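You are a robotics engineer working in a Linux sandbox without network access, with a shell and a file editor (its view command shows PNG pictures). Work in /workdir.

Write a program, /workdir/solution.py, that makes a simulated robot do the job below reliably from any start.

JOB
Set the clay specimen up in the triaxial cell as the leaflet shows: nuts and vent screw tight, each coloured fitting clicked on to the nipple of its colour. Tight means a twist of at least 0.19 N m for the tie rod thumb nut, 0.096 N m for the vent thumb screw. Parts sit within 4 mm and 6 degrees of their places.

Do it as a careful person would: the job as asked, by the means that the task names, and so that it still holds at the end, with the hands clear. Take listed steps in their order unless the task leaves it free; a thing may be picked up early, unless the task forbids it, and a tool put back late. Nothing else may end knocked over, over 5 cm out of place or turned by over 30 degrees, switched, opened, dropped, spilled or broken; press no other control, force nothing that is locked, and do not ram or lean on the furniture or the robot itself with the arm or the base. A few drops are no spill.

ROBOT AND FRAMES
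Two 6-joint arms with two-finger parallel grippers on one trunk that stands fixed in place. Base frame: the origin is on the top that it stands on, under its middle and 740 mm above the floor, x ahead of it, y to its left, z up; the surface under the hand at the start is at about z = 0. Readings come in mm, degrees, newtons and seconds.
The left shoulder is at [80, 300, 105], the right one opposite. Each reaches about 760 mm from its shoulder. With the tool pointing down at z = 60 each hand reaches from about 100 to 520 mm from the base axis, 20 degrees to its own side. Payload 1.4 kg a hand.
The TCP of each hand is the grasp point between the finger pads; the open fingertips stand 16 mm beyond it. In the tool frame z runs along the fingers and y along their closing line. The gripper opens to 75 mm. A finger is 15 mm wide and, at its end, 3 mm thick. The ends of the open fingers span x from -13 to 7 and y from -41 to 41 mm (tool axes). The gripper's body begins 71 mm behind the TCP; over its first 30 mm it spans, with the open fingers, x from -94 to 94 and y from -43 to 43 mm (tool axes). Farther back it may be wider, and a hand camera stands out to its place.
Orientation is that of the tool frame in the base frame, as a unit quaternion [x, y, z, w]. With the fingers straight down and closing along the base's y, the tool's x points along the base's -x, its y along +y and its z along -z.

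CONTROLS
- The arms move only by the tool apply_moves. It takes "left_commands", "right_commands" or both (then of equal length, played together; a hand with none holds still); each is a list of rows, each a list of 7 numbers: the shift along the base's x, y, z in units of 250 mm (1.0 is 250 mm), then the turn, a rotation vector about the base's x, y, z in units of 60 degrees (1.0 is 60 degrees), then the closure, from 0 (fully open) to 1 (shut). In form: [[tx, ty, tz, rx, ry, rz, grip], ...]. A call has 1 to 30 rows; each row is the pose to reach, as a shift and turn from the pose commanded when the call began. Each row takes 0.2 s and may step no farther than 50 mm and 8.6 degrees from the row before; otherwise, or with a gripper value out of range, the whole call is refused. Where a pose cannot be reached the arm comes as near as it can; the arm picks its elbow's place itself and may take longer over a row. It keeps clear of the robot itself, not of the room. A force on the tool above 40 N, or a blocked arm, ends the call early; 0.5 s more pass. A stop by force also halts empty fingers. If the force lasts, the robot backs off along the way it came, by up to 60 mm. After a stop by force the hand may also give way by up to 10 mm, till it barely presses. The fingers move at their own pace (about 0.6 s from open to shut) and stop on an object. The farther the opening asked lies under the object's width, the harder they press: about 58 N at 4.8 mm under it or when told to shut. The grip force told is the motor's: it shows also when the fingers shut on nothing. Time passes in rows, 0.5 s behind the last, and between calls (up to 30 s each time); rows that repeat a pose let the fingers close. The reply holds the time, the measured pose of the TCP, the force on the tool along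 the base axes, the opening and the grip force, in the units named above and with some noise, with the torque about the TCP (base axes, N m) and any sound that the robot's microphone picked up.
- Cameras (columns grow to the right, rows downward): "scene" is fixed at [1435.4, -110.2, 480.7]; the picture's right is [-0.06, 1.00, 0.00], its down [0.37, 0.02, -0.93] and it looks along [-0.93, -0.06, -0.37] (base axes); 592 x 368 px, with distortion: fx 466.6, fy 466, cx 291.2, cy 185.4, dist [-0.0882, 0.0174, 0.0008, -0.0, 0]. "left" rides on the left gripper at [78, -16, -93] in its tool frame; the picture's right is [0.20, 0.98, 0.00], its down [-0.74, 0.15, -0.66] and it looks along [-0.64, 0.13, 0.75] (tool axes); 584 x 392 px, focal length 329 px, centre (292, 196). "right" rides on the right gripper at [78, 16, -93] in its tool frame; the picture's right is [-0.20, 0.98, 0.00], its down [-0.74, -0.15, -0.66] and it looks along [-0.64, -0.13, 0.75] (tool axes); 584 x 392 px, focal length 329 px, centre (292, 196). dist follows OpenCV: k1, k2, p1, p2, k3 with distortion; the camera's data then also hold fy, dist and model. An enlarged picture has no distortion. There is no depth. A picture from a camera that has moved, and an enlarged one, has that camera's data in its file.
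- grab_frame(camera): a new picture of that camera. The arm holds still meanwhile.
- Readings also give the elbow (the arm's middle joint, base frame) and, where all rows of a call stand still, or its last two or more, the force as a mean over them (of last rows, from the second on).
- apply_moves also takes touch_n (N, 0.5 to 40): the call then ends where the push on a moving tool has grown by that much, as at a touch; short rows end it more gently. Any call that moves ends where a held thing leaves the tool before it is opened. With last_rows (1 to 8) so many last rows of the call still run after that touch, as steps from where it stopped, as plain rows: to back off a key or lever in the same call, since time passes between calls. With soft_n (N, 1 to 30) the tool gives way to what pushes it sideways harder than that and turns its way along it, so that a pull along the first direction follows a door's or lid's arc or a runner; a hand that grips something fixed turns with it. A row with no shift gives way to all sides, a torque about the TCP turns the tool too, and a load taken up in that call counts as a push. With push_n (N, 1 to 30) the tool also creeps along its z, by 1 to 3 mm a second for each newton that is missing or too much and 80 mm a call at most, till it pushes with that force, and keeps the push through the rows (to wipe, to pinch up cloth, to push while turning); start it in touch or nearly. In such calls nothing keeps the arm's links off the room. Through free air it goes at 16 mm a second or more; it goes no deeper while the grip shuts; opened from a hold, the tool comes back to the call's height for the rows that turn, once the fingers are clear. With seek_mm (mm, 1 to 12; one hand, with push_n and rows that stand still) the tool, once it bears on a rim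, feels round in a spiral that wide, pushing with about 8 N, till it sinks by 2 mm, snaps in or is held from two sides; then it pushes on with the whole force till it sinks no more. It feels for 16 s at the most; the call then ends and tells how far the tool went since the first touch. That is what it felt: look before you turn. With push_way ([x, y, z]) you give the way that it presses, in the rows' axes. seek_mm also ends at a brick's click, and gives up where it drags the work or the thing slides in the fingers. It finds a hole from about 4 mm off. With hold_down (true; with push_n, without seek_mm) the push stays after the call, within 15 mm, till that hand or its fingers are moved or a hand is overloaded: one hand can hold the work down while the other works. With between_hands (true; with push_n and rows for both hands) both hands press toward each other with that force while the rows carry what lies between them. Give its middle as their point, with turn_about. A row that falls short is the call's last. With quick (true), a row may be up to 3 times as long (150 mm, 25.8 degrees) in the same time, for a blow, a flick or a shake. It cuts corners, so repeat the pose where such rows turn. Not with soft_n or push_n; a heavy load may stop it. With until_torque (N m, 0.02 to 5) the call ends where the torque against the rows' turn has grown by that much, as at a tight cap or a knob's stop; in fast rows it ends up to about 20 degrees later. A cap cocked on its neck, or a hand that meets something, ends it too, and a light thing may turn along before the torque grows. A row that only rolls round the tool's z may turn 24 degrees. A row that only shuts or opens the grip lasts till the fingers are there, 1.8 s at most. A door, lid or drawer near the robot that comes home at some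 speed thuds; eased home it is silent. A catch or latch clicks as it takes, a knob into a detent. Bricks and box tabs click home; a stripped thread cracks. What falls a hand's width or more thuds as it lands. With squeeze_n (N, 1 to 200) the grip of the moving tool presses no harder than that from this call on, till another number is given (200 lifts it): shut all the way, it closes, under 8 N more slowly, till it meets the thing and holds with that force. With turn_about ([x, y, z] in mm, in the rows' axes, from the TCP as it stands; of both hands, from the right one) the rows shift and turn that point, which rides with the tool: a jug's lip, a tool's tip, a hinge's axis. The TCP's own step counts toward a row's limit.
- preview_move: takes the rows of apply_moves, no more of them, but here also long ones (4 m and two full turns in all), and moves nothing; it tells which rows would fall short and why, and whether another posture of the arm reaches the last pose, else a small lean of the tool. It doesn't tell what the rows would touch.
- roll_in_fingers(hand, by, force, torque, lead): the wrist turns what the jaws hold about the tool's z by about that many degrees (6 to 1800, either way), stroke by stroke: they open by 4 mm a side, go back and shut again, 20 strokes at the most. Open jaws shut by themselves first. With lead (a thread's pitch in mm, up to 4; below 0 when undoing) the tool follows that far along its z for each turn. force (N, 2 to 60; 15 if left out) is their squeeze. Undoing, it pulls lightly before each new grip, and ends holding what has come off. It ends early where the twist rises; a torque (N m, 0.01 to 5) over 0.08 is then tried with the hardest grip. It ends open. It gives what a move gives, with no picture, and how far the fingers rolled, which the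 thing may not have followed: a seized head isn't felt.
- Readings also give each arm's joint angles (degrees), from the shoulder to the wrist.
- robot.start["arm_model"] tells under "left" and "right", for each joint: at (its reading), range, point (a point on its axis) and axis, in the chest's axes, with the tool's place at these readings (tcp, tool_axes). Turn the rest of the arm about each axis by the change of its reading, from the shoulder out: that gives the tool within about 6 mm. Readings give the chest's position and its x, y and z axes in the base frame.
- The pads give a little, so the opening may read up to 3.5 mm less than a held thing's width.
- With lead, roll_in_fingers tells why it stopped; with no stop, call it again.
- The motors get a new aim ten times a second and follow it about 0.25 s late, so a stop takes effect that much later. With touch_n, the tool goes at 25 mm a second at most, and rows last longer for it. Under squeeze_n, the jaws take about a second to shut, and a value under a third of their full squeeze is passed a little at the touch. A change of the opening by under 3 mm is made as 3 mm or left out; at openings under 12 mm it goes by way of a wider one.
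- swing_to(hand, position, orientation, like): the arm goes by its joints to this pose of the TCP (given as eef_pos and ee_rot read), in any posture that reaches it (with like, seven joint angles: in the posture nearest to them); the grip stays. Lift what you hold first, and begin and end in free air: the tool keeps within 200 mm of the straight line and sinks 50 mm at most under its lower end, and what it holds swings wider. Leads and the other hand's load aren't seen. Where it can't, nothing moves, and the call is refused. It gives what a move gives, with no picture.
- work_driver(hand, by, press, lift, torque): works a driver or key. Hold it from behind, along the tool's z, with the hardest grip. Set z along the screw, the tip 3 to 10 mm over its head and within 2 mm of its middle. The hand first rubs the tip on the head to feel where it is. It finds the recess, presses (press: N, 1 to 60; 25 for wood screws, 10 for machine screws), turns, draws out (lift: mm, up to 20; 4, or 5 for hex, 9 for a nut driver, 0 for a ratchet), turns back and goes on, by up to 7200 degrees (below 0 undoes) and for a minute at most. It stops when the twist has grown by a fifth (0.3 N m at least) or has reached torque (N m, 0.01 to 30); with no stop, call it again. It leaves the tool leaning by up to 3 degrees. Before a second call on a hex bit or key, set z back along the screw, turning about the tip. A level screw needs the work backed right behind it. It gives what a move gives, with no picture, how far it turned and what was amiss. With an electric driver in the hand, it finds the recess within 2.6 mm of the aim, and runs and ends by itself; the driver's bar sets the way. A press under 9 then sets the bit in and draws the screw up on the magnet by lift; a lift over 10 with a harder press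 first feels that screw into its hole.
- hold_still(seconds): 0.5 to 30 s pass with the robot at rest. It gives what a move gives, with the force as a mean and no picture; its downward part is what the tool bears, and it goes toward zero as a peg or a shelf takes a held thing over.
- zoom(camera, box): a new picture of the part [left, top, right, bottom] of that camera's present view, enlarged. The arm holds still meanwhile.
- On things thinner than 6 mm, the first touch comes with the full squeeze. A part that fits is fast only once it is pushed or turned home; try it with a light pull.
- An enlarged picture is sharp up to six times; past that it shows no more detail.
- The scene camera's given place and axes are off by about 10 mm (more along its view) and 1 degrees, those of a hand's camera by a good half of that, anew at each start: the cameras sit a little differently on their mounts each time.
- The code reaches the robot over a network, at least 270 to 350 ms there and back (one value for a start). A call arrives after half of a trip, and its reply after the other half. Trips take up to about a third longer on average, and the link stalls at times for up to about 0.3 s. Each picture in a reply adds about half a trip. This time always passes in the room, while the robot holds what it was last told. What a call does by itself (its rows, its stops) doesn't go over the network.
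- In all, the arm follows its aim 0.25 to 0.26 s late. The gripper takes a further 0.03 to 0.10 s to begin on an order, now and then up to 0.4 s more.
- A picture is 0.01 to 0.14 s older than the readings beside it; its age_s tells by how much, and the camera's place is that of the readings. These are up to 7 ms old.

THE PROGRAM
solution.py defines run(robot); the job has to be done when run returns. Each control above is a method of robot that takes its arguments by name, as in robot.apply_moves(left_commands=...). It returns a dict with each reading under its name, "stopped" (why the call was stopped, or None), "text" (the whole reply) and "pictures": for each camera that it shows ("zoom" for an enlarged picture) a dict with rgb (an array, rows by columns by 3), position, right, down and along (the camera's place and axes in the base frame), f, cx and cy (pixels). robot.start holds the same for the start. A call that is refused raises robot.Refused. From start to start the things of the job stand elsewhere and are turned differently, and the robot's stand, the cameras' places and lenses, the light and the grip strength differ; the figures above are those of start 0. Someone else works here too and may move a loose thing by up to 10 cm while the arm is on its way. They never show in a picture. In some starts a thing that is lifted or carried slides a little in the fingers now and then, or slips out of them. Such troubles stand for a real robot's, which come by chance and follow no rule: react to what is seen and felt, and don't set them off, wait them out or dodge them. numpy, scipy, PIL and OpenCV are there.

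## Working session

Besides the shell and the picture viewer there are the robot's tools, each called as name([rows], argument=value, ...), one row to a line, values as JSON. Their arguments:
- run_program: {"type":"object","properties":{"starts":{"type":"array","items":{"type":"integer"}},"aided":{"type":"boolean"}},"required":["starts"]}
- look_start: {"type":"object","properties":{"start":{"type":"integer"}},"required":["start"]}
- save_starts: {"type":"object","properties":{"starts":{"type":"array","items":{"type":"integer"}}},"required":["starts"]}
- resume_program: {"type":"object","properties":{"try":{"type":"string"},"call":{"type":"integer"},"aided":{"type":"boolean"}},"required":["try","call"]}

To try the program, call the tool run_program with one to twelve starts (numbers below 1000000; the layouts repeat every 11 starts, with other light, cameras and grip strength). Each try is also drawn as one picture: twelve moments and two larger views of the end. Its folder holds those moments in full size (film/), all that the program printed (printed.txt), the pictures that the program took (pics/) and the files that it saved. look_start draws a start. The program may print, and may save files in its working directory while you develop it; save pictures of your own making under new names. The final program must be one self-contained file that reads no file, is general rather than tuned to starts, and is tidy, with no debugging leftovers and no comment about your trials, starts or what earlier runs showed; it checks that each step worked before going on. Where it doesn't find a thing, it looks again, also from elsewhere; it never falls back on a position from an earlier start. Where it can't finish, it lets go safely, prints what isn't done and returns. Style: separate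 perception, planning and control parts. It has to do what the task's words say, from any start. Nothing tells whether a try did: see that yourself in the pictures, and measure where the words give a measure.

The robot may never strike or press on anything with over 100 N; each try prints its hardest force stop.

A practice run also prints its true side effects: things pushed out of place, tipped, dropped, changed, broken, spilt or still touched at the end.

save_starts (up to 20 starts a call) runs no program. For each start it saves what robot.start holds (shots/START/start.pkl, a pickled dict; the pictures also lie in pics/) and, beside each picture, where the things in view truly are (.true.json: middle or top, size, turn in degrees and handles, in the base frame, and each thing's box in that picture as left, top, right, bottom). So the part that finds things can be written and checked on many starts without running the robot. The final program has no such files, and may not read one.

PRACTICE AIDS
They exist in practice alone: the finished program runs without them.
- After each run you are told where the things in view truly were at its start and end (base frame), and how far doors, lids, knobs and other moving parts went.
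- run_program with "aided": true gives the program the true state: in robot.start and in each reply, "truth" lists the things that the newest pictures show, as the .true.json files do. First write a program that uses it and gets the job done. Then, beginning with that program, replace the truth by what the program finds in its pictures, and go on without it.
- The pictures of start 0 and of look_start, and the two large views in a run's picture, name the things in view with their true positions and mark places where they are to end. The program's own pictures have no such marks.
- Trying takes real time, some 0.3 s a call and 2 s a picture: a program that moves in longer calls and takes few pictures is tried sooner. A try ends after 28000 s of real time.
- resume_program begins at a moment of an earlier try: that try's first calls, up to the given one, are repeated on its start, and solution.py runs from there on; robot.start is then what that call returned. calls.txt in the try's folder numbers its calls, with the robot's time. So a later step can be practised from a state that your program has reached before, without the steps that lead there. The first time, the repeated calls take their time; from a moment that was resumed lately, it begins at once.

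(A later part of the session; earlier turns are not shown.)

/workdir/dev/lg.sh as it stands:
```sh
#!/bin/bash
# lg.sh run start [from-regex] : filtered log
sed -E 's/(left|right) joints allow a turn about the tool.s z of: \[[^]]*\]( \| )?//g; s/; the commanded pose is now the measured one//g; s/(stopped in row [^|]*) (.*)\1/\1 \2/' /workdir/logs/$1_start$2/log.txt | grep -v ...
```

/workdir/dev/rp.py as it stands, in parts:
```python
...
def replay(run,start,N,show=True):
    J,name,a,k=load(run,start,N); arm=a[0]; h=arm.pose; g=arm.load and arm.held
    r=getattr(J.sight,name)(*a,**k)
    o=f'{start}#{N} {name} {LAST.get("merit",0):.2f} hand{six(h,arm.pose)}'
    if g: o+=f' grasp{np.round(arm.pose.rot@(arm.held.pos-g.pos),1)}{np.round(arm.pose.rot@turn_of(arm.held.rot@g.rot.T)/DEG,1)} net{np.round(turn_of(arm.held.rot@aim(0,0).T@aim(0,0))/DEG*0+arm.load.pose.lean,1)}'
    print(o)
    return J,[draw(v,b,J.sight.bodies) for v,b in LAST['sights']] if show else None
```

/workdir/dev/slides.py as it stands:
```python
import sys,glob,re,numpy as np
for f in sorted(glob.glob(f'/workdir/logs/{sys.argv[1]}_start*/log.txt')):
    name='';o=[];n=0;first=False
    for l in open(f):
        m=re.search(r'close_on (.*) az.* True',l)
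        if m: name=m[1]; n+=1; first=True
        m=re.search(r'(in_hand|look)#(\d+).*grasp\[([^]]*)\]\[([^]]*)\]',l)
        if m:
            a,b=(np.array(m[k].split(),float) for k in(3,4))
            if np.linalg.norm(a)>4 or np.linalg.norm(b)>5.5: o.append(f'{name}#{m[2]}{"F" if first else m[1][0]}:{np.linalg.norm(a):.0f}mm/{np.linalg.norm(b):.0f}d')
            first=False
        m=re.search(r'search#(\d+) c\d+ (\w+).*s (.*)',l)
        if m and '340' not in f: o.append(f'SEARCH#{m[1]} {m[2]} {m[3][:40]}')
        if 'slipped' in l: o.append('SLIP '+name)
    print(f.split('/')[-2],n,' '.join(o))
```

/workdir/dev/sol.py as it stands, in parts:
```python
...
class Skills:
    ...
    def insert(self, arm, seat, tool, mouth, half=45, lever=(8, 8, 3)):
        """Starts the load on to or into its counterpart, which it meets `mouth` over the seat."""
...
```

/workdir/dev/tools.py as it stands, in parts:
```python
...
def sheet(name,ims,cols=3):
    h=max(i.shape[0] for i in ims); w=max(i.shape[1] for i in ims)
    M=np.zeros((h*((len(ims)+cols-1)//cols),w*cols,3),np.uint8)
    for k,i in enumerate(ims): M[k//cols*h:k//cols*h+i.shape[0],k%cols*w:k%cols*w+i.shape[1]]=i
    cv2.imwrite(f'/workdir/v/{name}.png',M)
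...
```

```bash
cd /workdir; W=300 dev/lg.sh 064 347 'set_washer.0,. try0' 'set_washer.1,. try0' | head -50; echo;  W=300 dev/lg.sh 064 349 'set_washer.0,. try0' 'Traceback' | head -90; tail -8 logs/064_start349/log.txt
```

```text
## set_washer(0,) try0 t924 c657 real938
  at l[349.7 300.9 296.3] miss[-0.1 -1.8  0.4] c658 w75.0 
  at r[263.6 -24.7  60. ] miss[ 2.4 -5.4 -1.3] c660 w35.8 
  look#63 c663 True [0.96] 1s hand[ 2.6 -2.1 -0.6][0.2 0.3 0.7] washer[-0.1 -0.1 -0.1]-0
  settle 0.8 1.3,-0.3,-0.5 1.0,-0.1,-0.4 -0.1,0.2,-0.8
  shut 21.0 miss[-0.2 -0.4 -1.6] F16.9
  close_on washer az54 t48 True
  in_hand#64 c670  [1.0] 0s grasp[-0.2 -0.3 -0.7][-2.6  2.7 -0. ]
  at r[ 338.1 -178.   224.9] miss[-0.9  1.8 -0.7] c671 w21.0 
  at l[389.5  83.7 242.2] miss[1.9 1.8 0.5] c673 w75.0 
  place_hand#65 c675  [0.9] 0s hand[-0.8  3.   0.3][-0.   0.1 -0.1]
  in_hand#66 c676  [0.92] 0s grasp[-1.3 -0.8 -2.9][ 1.   0.3 -0. ]
  look#67 c683 True [0.86] 1s hand[-0.3  1.7 -0.5][-0.1 -0.   0.1] grasp[-1.8 -1.1  0.3][-1.3  0.9 -0. ]
  insert 0.1,-1.6,1.0 -0.1,0.3,0.4 0.1,0.5,-1.0 -0.0,0.3,-0.9 0.6,0.2,-1.6 -0.0,-0.0,-0.7 -0.2,-0.1,-0.1 0.4,0.1,0.1 0.4,0.0,-0.2 0.5,0.1,0.4 -0.7,-0.5,-1.1 -0.3,-0.1,-1.3 0.6,0.3,-0.4 0.4,0.1,-0.1
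  descend 2.4,1.0,4.0 3.0,1.2,7.5 3.2,1.3,11.2
  released washer at [ 350.6 -174.3  177. ] off[ 3.2  1.3 -0. ] t987
  look#68 c703 True [0.55] 3s hand[ 1.2  0.1 -0.1][-0.  -0.1 -0.1] washer[12.3  3.6  4.2]0
  !!! the washer is not on its seat set_washer>install 
  at l[350.5 299.6 295. ] miss[-0.2 -1.1 -0.1] c704 w75.0 
## set_washer(0,) try1 t997 c704 real1022
  at r[218.7  22.   60.1] miss[-0.   2.9 -2.7] c706 w36.1 
  look#69 c709 True [0.92] 1s hand[ 4.8 -2.  -0.9][-0.  -0.1 -0.4] washer[ 1.  -0.6  0.3]-0
  settle 1.5 8 -0.2,-0.1,-1.7 -0.5,0.0,-1.6 -0.5,-0.2,-1.3 -0.5,-0.2,-1.4
  shut 21.0 miss[-0.1  0.3 -0.3] F16.3
  close_on washer az60 t30 True
  in_hand#70 c718  [0.99] 0s grasp[0.1 0.5 0. ][-0.6  0.1  0. ]
  at r[ 347.8 -173.1  227.6] miss[ 1.6  3.6 -0.5] c719 w21.0 
  at l[391.2  87.3 239. ] miss[ 1.9  3.1 -2.6] c721 w75.0 
  place_hand#71 c723  [0.91] 0s hand[ 1.   1.8 -1. ][-0.1  0.1 -0.2]
  in_hand#72 c724  [0.94] 0s grasp[ 0.1  0.1 -0. ][-0.1  0.3  0. ]
  look#73 c731 True [0.82] 1s hand[ 0.9  2.1 -0.6][ 0.  0. -0.] grasp[ 0.5  0.2 -0.1][ 0.5 -0.7  0. ]
  insert -2.5,1.1,-5.0 -1.4,0.6,-2.6 -0.0,-1.8,-1.3 0.5,-0.2,-0.9 0.7,-0.6,0.1 0.2,-0.7,0.7 0.0,-0.9,1.0 0.2,-0.2,0.9 0.0,-0.2,0.7 0.3,0.1,-0.1 0.3,0.1,0.9 0.1,0.0,0.2 0.1,0.1,1.1 -0.1,0.3,2.0 -0.2,-0.1,2.4 -0.4,-0.2,1.3
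  descend 0.1,0.1,-1.1 0.1,0.1,-1.2
  released washer at [ 348.8 -175.4  177. ] off[0.1 0.1 0. ] t1055
  look#74 c752 True [0.95] 1s hand[ 0.1 -0.3  0.1][-0.1 -0.3  0.2] washer[ 0.5 -0.2 -0.3]0
## set_washer(1,) try0 t1058 c752 real1096

## set_washer(0,) try0 t960 c646 real929
  at l[349.6 300.5 296.2] miss[-1.2  0.3  0.2] c647 w74.9 
  at r[207.6 125.3  61.3] miss[-1.1 -0.1 -1. ] c649 w36.4 
  look#63 c652 True [0.77] 1s hand[ 4.3  1.3 -1.6][-0.4  0.  -0.2] washer[ 1.3 -0.9  0.1]-0
  settle 0.5 0.8,-0.3,-0.1 0.4,-0.3,-0.2
  shut 20.9 miss[-0.   0.3 -1.5] F16.3
  close_on washer az72 t38 True
  in_hand#64 c658  [0.96] 0s grasp[ 0.1  1.3 -0.7][-1.1 -0.2  0. ]
  at r[ 417.8 -131.6  223.4] miss[-2.7  0.4 -3.6] c659 w20.9 
  at l[452.  136.5 200.5] miss[1.  0.3 0.3] c661 w74.9 
  place_hand#65 c663  [0.9] 0s hand[ 0.9  1.9 -0.3][-0.1  0.1  0. ]
  in_hand#66 c664  [1.0] 0s grasp[ 0.3  0.2 -0.1][-0.1  0.2 -0. ]
  look#67 c671 True [0.93] 1s hand[1.  0.1 0.2][-0.1  0.2  0.3] grasp[ 2.3  1.3 -0.6][ 1.4 -0.7 -0. ]
  insert -0.4,0.6,-3.4 -0.2,0.3,-1.5 -0.2,0.1,-1.6 3.2,-2.3,0.2 2.3,-0.8,1.4 1.2,-0.4,1.9 -0.5,0.3,0.4 -0.8,0.2,-0.2 -1.0,0.1,-1.0 -1.3,0.2,-1.8 -0.6,-0.0,-0.3 0.0,0.3,0.9 -0.3,0.2,1.3 -0.2,0.2,1.3 -0.4,0.1,0.2
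  descend -0.1,0.1,-0.2 -0.1,0.2,-0.2
  released washer at [ 425.1 -128.4  177. ] off[-0.1  0.2 -0. ] t1026
  look#68 c691 True [0.96] 1s hand[ 0.3  0.1 -0.1][ 0.  -0.2  0. ] washer[ 0.7  0.3 -0.1]0
## set_washer(1,) try0 t1030 c691 real1010
  at l[350.7 298.2 295.6] miss[ 0.1 -0.6  0.9] c692 w74.9 
  at r[266.2  20.7  61.4] miss[-0.1 -0.5  0.2] c694 w36.0 
  look#69 c697 True [0.9] 1s hand[ 3.9  0.1 -0.8][ 0.2 -0.2 -0.1] washer[-0.3  0.2 -0. ]0
  settle 0.7 ,-1.2 0.1,-0.6,-1.3 0.1,-0.5,-1.5 0.1,-0.6,-1.4 0.5,0.3,-0.4
  shut 19.4 miss[-0.2  1.4 -0.3] F16.5
  close_on washer az60 t48 True
  in_hand#70 c706  [0.99] 0s grasp[-0.   0.7 -0.4][-0.3 -1.1  0. ]
  at r[509.8 -85.3 225.5] miss[ 0.8  1.2 -1.5] c707 w19.4 
  at l[451.9 136.8 198.4] miss[ 0.4  0.3 -1.9] c709 w74.9 
  place_hand#71 c711  [0.9] 0s hand[ 1.2  2.7 -0.5][-0.2  0.2 -0.1]
  in_hand#72 c712  [0.97] 0s grasp[0.  0.1 0. ][-0.1 -0.1 -0. ]
  look#73 c719 True [0.7] 1s hand[ 0.8  1.1 -0.8][-0.4  0.1  0.3] grasp[-2.3 -1.2 -3.2][-1.1  2.8 -0. ]
  insert -1.0,-0.4,-6.5 -0.1,-0.7,-1.5 0.1,-0.5,-1.5 0.2,0.6,-1.2 -0.9,0.0,-0.8 -0.9,0.0,0.1 0.9,0.7,1.7 0.4,0.3,0.8 -0.3,-0.1,-0.1 -0.2,-0.0,-0.7 -0.3,-0.1,-0.9 -0.3,-0.1,-0.0 0.1,0.0,1.0 0.6,0.2,1.0 0.1,0.1,2.0
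  descend 0.6,0.1,4.4 2.0,0.8,8.3 2.2,0.8,13.0
  call735 t1098 heard: thud
  released washer at [517.2 -82.1 177. ] off[ 2.2  0.8 -0. ] t1098
  call736 t1100 heard: thud
  look#74 c740 False [0.34] 2s hand[-0.9 -1.2  0.7][ 0.4 -0.1 -0.3] washer[0. 0. 0.]0
  look#75 c745 False [0.41] 2s hand[ 2.5  0.2 -1.1][ 0.2 -0.1  0.9] washer[-1.8 -1.  -1.8]0
  at l[351.6 297.6 295.6] miss[ 0.6 -0.7  1.4] c747 w74.9 
  at r[ 337.2 -148.5  130.2] miss[ 0.6 -0.4 -0.7] c749 w74.9 
  search#76 c763 False [0.95] 4s washer[-0.  0. -0.]-0
  search#77 c777 False [0.94] 4s washer[-0.  0. -0.]-0
  at r[350.5   8.8 126.1] miss[-1.3 -0.2 -1.8] c778 w74.9 
  search#78 c792 False [0.91] 4s washer[-0.  0. -0.]-0
  at r[ 316.  -139.   166.3] miss[0.1 0.9 1.5] c793 w74.9 
  search#79 c807 True [0.95] 4s washer[ 429.5 -369.8 -175.2]-147
  !!! the washer is not on its seat set_washer>install 
## set_washer(1,) try1 t1166 c807 real1168
  at r[237.5  72.1  60.7] miss[ 1.5  0.1 -0.6] c809 w36.0 
  look#80 c812 True [0.89] 1s hand[ 4.3 -3.4 -0.3][0.3 0.2 0. ] washer[ 0.6 -0.7  0. ]0
  settle 0.8 0.1,-0.2,-0.8
  shut 20.2 miss[-0.1 -0.4 -2.2] F16.1
  close_on washer az60 t48 True
  in_hand#81 c817  [1.0] 0s grasp[-0.  -0.  -1.2][-4.1  2.7 -0. ]
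  at r[507.8 -86.  222.4] miss[-0.6  1.9 -2.9] c818 w19.8 
  at l[453. 137. 198.] miss[ 1.4  0.4 -2.2] c820 w74.9 
  place_hand#82 c822  [0.9] 0s hand[ 1.3  2.4 -0.2][-0.2  0.2 -0. ]
  in_hand#83 c823  [0.86] 0s grasp[-7.  -5.  -4.1][-2.3 -0.3  0. ]
  !!! the washer has slid far in the fingers set_washer>install>put_washer>start_on>check_hold 
  at l[351.9 298.9 295.1] miss[-0.4  0.3  0.7] c824 w74.9 
  at r[251.1  89.5  55.5] miss[ 3.  -0.5  0.7] c825 w19.8 
  in_hand#84 c826  [0.83] 0s grasp[ 0.6 -0.5  1. ][ 2.8  4.1 -0. ]
  look#85 c832 True [0.78] 1s hand[ 4.8 -3.9 -0.5][ 0.   0.6 -0.6] grasp[ 0.3 -0.7  3.1][ 0.  -0.6 -0. ]
  FEEL False miss[-5.1 -1.3 -1.4] after -0.6,0.5,3.4 -0.7,1.1,2.9 -0.9,0.5,2.0 1.6,-2.7,0.6 -0.9,-1.9,-2.2 0.1,1.0,1.8 0.2,1.2,1.7 -0.7,0.7,1.0 -0.5,1.1,0.2 -0.1,0.1,-1.1 0.0,0.4,0.1 0.0,0.2,0.5 0.1,0.6,1.3 0.5,1.3,2.3 0.5,1.2,3.7 0.6,2.4,5.0
  look#86 c857 True [0.87] 1s hand[-3.3 -0.5 -0.6][ 0.  -0.5  0. ] grasp[0.8 1.7 0.9][-0.2 -1.5 -0. ]
  FEEL True miss[-3.3 -3.8 -6.3] after 0.3,-0.1,1.9 0.8,0.9,4.8 0.5,-0.0,1.2 -1.8,-0.3,0.7 -0.9,-0.1,0.2 -0.6,-0.5,-0.4 0.7,0.7,1.7 0.9,1.0,0.6 0.3,-0.1,0.4 -0.6,0.3,1.2 -0.5,0.7,1.4 -0.3,-0.2,-0.1 0.0,0.1,0.5 0.3,0.4,1.7 0.7,1.4,3.0 0.9,1.9,4.5
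  insert 
  descend 0.1,-2.5,-0.2
  press 1.5 miss[-0.1 -2.6 -0.7] F[-0.6 -0.6  2.7] tilt52/53 
  press 0 miss[-0.2 -2.3  0.8] F[-0.8 -0.6  1. ] tilt52/53 
  released washer at [248.9  90.   17.3] off[-0.2 -2.3  0. ] t1303
  PUT BACK
## set_washer(1,) try2 t1305 c878 real1347
  at r[237.4  74.   61.3] miss[-0.6  1.   0. ] c880 w36.7 
  look#87 c883 True [0.88] 1s hand[ 4.5 -5.7 -0.5][0.3 0.1 0.3] washer[ 2.5  4.1 -0. ]1
  settle 1.1 1.1,0.3,-0.6 -0.3,-0.4,-0.9
  shut 20.2 miss[-0.3 -0.4 -1.2] F15.8
  close_on washer az60 t48 True
  in_hand#88 c889  [1.0] 0s grasp[-0.  -0.1 -1.3][-4.4  3.1 -0. ]
  at r[506.4 -87.1 224.5] miss[-1.2  0.3 -1.8] c890 w19.8 
  in_hand#89 c891  [0.89] 0s grasp[3.  1.7 2.1][0.3 0.8 0. ]
  look#90 c897 True [0.94] 1s hand[ 0.9  0.2 -0.6][-0.4 -0.1  0.5] grasp[3.4 2.4 0.1][-0.7 -1.2  0. ]
  FEEL False miss[-6.5 -0.4  0.3] after -1.7,0.0,-8.3 0.1,0.1,-3.4 0.7,-0.4,-1.6 1.4,1.6,-0.1 0.6,-0.1,1.6 -0.1,-0.2,1.2 -0.5,-0.4,0.9 -0.7,-0.4,0.8 -0.6,-0.4,-0.7 -0.5,-0.4,-0.5 -0.5,-0.4,0.5 1.3,0.2,2.0 1.8,0.6,2.4 1.7,0.6,3.4 1.7,0.4,4.6 1.7,0.3,6.2
  look#91 c922 True [0.97] 1s hand[ 0.6 -0.3  0.1][ 0.1  0.2 -0.3] grasp[1.9 1.2 0. ][-0.6 -0.4  0. ]
  FEEL True miss[-6.5 -4.  -6.8] after 0.4,-0.7,1.4 0.5,-0.8,-0.5 0.2,-0.6,-1.1 -0.4,2.2,-1.3 -0.5,2.2,-0.3 -0.5,0.7,-1.3 -0.6,0.4,0.1 -0.4,0.5,0.2 -0.0,0.2,0.3 0.0,0.2,0.6 0.6,0.5,0.5 0.7,-0.3,1.4 1.3,-0.1,2.5 1.3,-0.1,3.4 1.3,0.1,4.7 1.2,0.1,5.9
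  insert 
  descend -4.1,-2.4,-3.7 -4.0,-1.9,1.2
  released washer at [511.3 -85.8 177. ] off[-4.  -1.9 -0. ] t1411
  look#92 c944 True [0.94] 1s hand[ 0.8 -1.8  0.2][-0.   0.2  0.2] washer[-7.8 -6.2 -1.6]-0
  !!! the washer is not on its seat set_washer>install 
## set_washer(1,) try3 t1414 c944 real1533
    return cv2.remap(self.smooth, pixels[..., 0], pixels[..., 1], cv2.INTER_LINEAR,
           ~~~~~~~~~^^^^^^^^^^^^^^^^^^^^^^^^^^^^^^^^^^^^^^^^^^^^^^^^^^^^^^^^^^^^^^^
                     borderMode=cv2.BORDER_REPLICATE)
                     ^^^^^^^^^^^^^^^^^^^^^^^^^^^^^^^^
cv2.error: OpenCV(4.12.0) /io/opencv/modules/imgproc/src/imgwarp.cpp:1703: error: (-215:Assertion failed) !_map1.empty() in function 'remap'


## end t1419 c947 real1536 cpu114
```

```bash
cd /workdir; W=260 dev/lg.sh 064 342 'start_vent.. try0' 'try2' | head -50; python3 dev/slides.py 64 2>&1 | tail -50
```

```text
## start_vent() try0 t2185 c1405 real2556
  at l[340.3 373.5 297.7] miss[0.7 0.5 0.7] c1406 w75.0 
  at r[149.5 113.7  93.2] miss[ 2.1  1.2 -2.4] c1409 w39.0 
  look#141 c1412 False [0.09] 1s hand[0. 0. 0.][0. 0. 0.] vent screw[0. 0. 0.]0E[14.7  4.1 -0. ]
  close_on vent screw az66 t41 False
  search#142 c1427 False [0.95] 3s vent screw[-0. -0.  0.]0E[14.7  4.1 -0. ]
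  at r[207.9  42.8  83.2] miss[-1.3  0.4 -2.1] c1428 w74.9 
  search#143 c1442 False [0.84] 4s vent screw[-0. -0.  0.]0E[14.7  4.1 -0. ]
  search#144 c1456 False [0.85] 4s vent screw[-0. -0.  0.]0E[14.7  4.1 -0. ]
  at r[ 277.9 -163.8  154.3] miss[-0.7  0.6  0.8] c1457 w74.9 
  search#145 c1471 True [0.91] 3s vent screw[-48.8  23.8 -12.5]-152E[-34.2  27.9 -12.5]
  at r[111.5 132.6  80.1] miss[ 4.7 -0.7 -2.7] c1473 w39.9 
  look#146 c1476 False [0.08] 2s hand[0. 0. 0.][0. 0. 0.] vent screw[0. 0. 0.]0E[-34.2  27.9 -12.5]
  close_on vent screw az90 t45 False
  search#147 c1491 True [0.9] 3s vent screw[ 35.8 -17.5   8. ]0E[ 1.6 10.4 -4.5]
  at r[136.9 117.9  90.5] miss[-1.8 -0.6 -1. ] c1494 w39.9 
  look#148 c1497 True [0.8] 1s hand[ 4.  -3.8  2.2][ 0.  -0.  -0.3] vent screw[-6.6  3.1 -0.8]0E[-5.  13.5 -5.3]
  settle 5.6 .1 1.0,-1.7,-1.1 0.8,-1.8,-1.2 -0.9,-2.7,-3.8 -1.1,-2.6,-4.8
  close_on vent screw az78 t37 False
  search#149 c1519 True [0.85] 3s vent screw[88.2 84.  -7.2]-0E[ 89.2 118.5  -1.5]
  at r[219.5 203.6  79.6] miss[-0.1 -0.  -3.3] c1521 w39.9 
  look#150 c1524 False [0.04] 1s hand[0. 0. 0.][0. 0. 0.] vent screw[0. 0. 0.]0E[ 89.2 118.5  -1.5]
  close_on vent screw az78 t45 False
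  !!! the vent screw could not be gripped start_vent>install>put_screw>start_on>bring>fetch 
## start_vent() try1 t2320 c1524 real2698
  at r[218.5 203.5  80.1] miss[-1.2 -0.  -2.7] c1526 w39.9 
  look#151 c1529 False [0.04] 1s hand[0. 0. 0.][0. 0. 0.] vent screw[0. 0. 0.]0E[ 89.2 118.5  -1.5]
  close_on vent screw az78 t45 False
  at r[191.8 145.4 105.5] miss[-1.4 -0.9 -0.6] c1531 w74.9 
  search#152 c1545 False [1.0] 4s vent screw[0. 0. 0.]0E[ 89.2 118.5  -1.5]
  at r[228.9 140.  104. ] miss[ 0.8 -0.9 -1.1] c1546 w74.9 
  search#153 c1560 False [0.92] 4s vent screw[0. 0. 0.]0E[ 89.2 118.5  -1.5]
  search#154 c1574 False [0.89] 4s vent screw[0. 0. 0.]0E[ 89.2 118.5  -1.5]
  at r[ 276.  -159.6  151.1] miss[-0.8  4.3 -1.6] c1575 w74.9 
  search#155 c1589 False [0.91] 4s vent screw[0. 0. 0.]0E[ 89.2 118.5  -1.5]
  search#156 c1603 False [0.9] 4s vent screw[0. 0. 0.]0E[ 89.2 118.5  -1.5]
  !!! the vent screw is not to be seen standing anywhere start_vent>install>put_screw>start_on>bring>fetch>find_again 
## start_vent() try2 t2393 c1603 real2794
```

```bash
cd /workdir; export OMP_NUM_THREADS=1; python3 - <<'E'
import sys; sys.path.insert(0,'dev')
from rp import *
J,a=replay(64,342,141); J,b=replay(64,342,148)
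sheet('a',a+b,2)
E
grep -n "tray\|nut.*E\[" logs/064_start342/log.txt | cut -c1-200 | head -20; grep -n 'washer\[' logs/064_start342/log.txt | cut -c1-200 | head
```

```text
342#141 look 0.09 hand[0. 0. 0.][0. 0. 0.]
342#148 look 0.80 hand[ 4.  -3.8  2.2][ 0.  -0.  -0.3]
341:  look#99 c1026 True [0.91] 1s hand[ 4.2 -1.2  0.3][0.3 0.5 0.2] nut[ 0.4 -0.5  0.2]0E[12.1  5.1  0.2]
356:  look#104 c1069 True [0.99] 1s hand[1.9 3.8 0.1][ 0.1  0.2 -0.5] nut[ 0.2  0.2 -0.1]0E[11.2  4.9 -0.1]
360:  look#105 c1075 True [0.9] 1s hand[ 4.2 -1.3  0.1][ 0.2  0.1 -0.3] nut[-0.4 -0.2 -0. ]-0E[10.9  4.7 -0.1]
363:  look#106 c1083 True [0.98] 1s hand[-1.4  2.3  0.1][-0.2  0.1  0.5] nut[-0.4 -0.2  0.2]0E[10.5  4.5 -0.2]
365:  look#107 c1089 True [0.99] 1s hand[ 0.4 -1.4  0.4][ 0.2  0.1 -0.2] nut[-0.  -0.1  0.1]0E[10.4  4.4 -0.5]
367:  look#108 c1095 True [0.98] 1s hand[-0.6 -0.1 -0.3][-0.2 -0.   0.2] nut[-0.2 -0.3  0.1]0E[10.3  4.   0.3]
369:  look#109 c1101 True [0.98] 1s hand[ 0.4 -0.2  0.2][ 0.2 -0.1 -0.2] nut[-0.2 -0.1  0.1]0E[10.1  4.  -0. ]
371:  look#110 c1107 True [0.93] 1s hand[-0.1 -0.1 -0.3][-0.  -0.   0.1] nut[ 0.  -0.1 -0.1]0E[10.1  4.9 -0.4]
376:  look#111 c1114 True [0.85] 1s hand[ 5.2  0.5 -0.6][0.4 0.2 0.2] nut[ 0.5 -0.2  0. ]-0E[12.1  4.2 -0. ]
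391:  look#116 c1158 True [0.99] 1s hand[1.8 2.9 0.8][ 0.2  0.3 -0.1] nut[ 0.8  0.8 -0.1]-0E[10.6  4.7 -0.1]
395:  look#117 c1164 True [0.91] 1s hand[ 3.5 -3.8  0.5][0.3 0.4 0.1] nut[-0.3 -0.6  0.1]0E[10.3  4.1 -0. ]
398:  look#118 c1172 True [0.91] 1s hand[-1.7  3.7 -0.1][-0.2  0.1  0.3] nut[ 0.1 -0.1  0.1]0E[10.4  4.  -0.4]
400:  look#119 c1178 True [0.94] 1s hand[ 0.9 -1.5  0.1][ 0.1 -0.  -0.4] nut[-0.1 -0.2  0. ]-0E[10.3  3.8  0.1]
402:  look#120 c1184 True [0.95] 1s hand[-0.3  0.6 -0.1][-0.1 -0.1  0. ] nut[ 0.2 -0.4  0. ]0E[10.5  3.5 -0.4]
404:  look#121 c1190 True [0.94] 1s hand[ 0.6 -1.   0. ][ 0.1  0.  -0.3] nut[-0.  -0.1  0. ]-0E[10.5  3.4  0.2]
406:  look#122 c1195 True [0.95] 1s hand[-1.   1.3 -0. ][0.1 0.  0.2] nut[-0. -0.  0.]-0E[10.5  3.3 -0.6]
411:  look#123 c1202 True [0.9] 1s hand[ 5.1 -3.3  1. ][ 0.   0.1 -0. ] nut[ 1.1 -0.6  0.3]0E[14.3  3.6  0.3]
426:  look#128 c1242 True [0.89] 1s hand[1.2 3.  0.3][-0.2 -0.2  0.1] nut[-0.2  0.  -0.3]0E[11.5  4.3 -0.4]
430:  look#129 c1248 True [0.93] 1s hand[ 4.1 -1.8  0.5][-0.2 -0.2  0.1] nut[0.2 0.2 0.2]0E[11.7  4.6 -0.1]
433:  look#130 c1256 True [0.91] 1s hand[-1.7  1.1  0.3][-0.3 -0.  -0.2] nut[-0.1  0.1  0.1]0E[11.5  4.7 -0.5]
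289:  look#81 c882 True [0.89] 1s hand[ 4.2 -1.6  0.4][ 0.2  0.7 -0.2] washer[-0.4  0.2 -0.2]-0
302:  look#86 c923 True [0.96] 1s hand[ 0.9 -0.3 -0.4][-0.  -0.1  0. ] washer[ 0.5 -0.1  0. ]0
306:  look#87 c929 True [0.94] 1s hand[ 7.5 -3.5  1.3][-0.1  0.1  0.1] washer[ 4.1 -0.8 -0.5]0
320:  look#92 c973 True [0.95] 1s hand[ 0.7 -0.2  0.4][ 0.2  0.6 -0.2] washer[ 0.8  0.2 -0. ]0
324:  look#93 c979 True [0.93] 1s hand[ 3.7 -3.7  1.8][-0.3 -0.7 -0.7] washer[ 0.7 -0.5  0.2]-0
337:  look#98 c1020 True [0.93] 1s hand[ 0.3 -0.7  0.2][ 0.2 -0.2 -0.1] washer[ 0.7  0.3 -0.1]0
```

View /workdir/v/a.png

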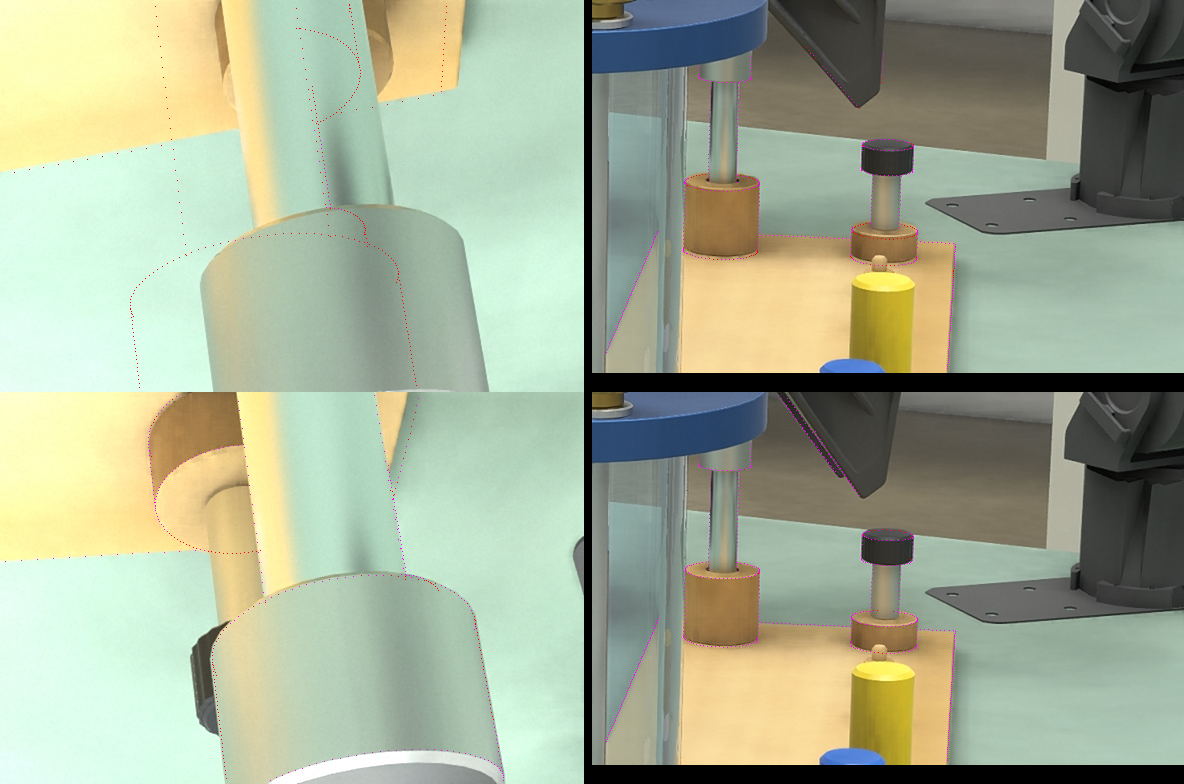

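```bash
cd /workdir; export OMP_NUM_THREADS=1; python3 - <<'E'
import sys; sys.path.insert(0,'dev')
from rp import *
ims=[]
for s,ns in((346,(72,74,75)),(347,(64,66,67))):
    for n in ns:
        J,a=replay(64,s,n); ims.append(a[0])
    ims+=a[1:]; ims.append(a[0]*0)
sheet('a',ims,3)
E
grep -h "close_on washer" logs/06[34]_start*/log.txt | awk '{print $4}' | sort | uniq -c; grep -h "close_on washer" logs/063_start*/log.txt | awk '{print $4}' | sort | uniq -c
```

```text
346#72 in_hand 1.00 hand[0. 0. 0.][0. 0. 0.] grasp[-0.6 -0.4 -0.3][ 0. -0.  0.] net[0. 0. 0.]
346#74 in_hand 0.89 hand[0. 0. 0.][0. 0. 0.] grasp[3.9 1.4 6.2][-3.6  4.  -0. ] net[0.1 0.1 0.1]
346#75 look 0.77 hand[ 0.2 -0.2 -0.5][-0.4  0.3 -0.3] grasp[ 4.2  1.1 -3.7][ 1.   4.8 -0.1] net[0.1 0.1 0.1]
347#64 in_hand 1.00 hand[0. 0. 0.][0. 0. 0.] grasp[-0.2 -0.3 -0.7][-2.6  2.7 -0. ] net[0.1 0.1 0.1]
347#66 in_hand 0.92 hand[0. 0. 0.][0. 0. 0.] grasp[-1.3 -0.8 -2.9][ 1.   0.3 -0. ] net[0. 0. 0.]
347#67 look 0.86 hand[-0.3  1.7 -0.5][-0.1 -0.   0.1] grasp[-1.8 -1.1  0.3][-1.3  0.9 -0. ] net[0. 0. 0.]
     19 t30
      3 t34
      4 t38
      1 t42
      2 t45
     26 t48
      9 t30
      1 t34
      2 t38
      1 t45
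     11 t48
```

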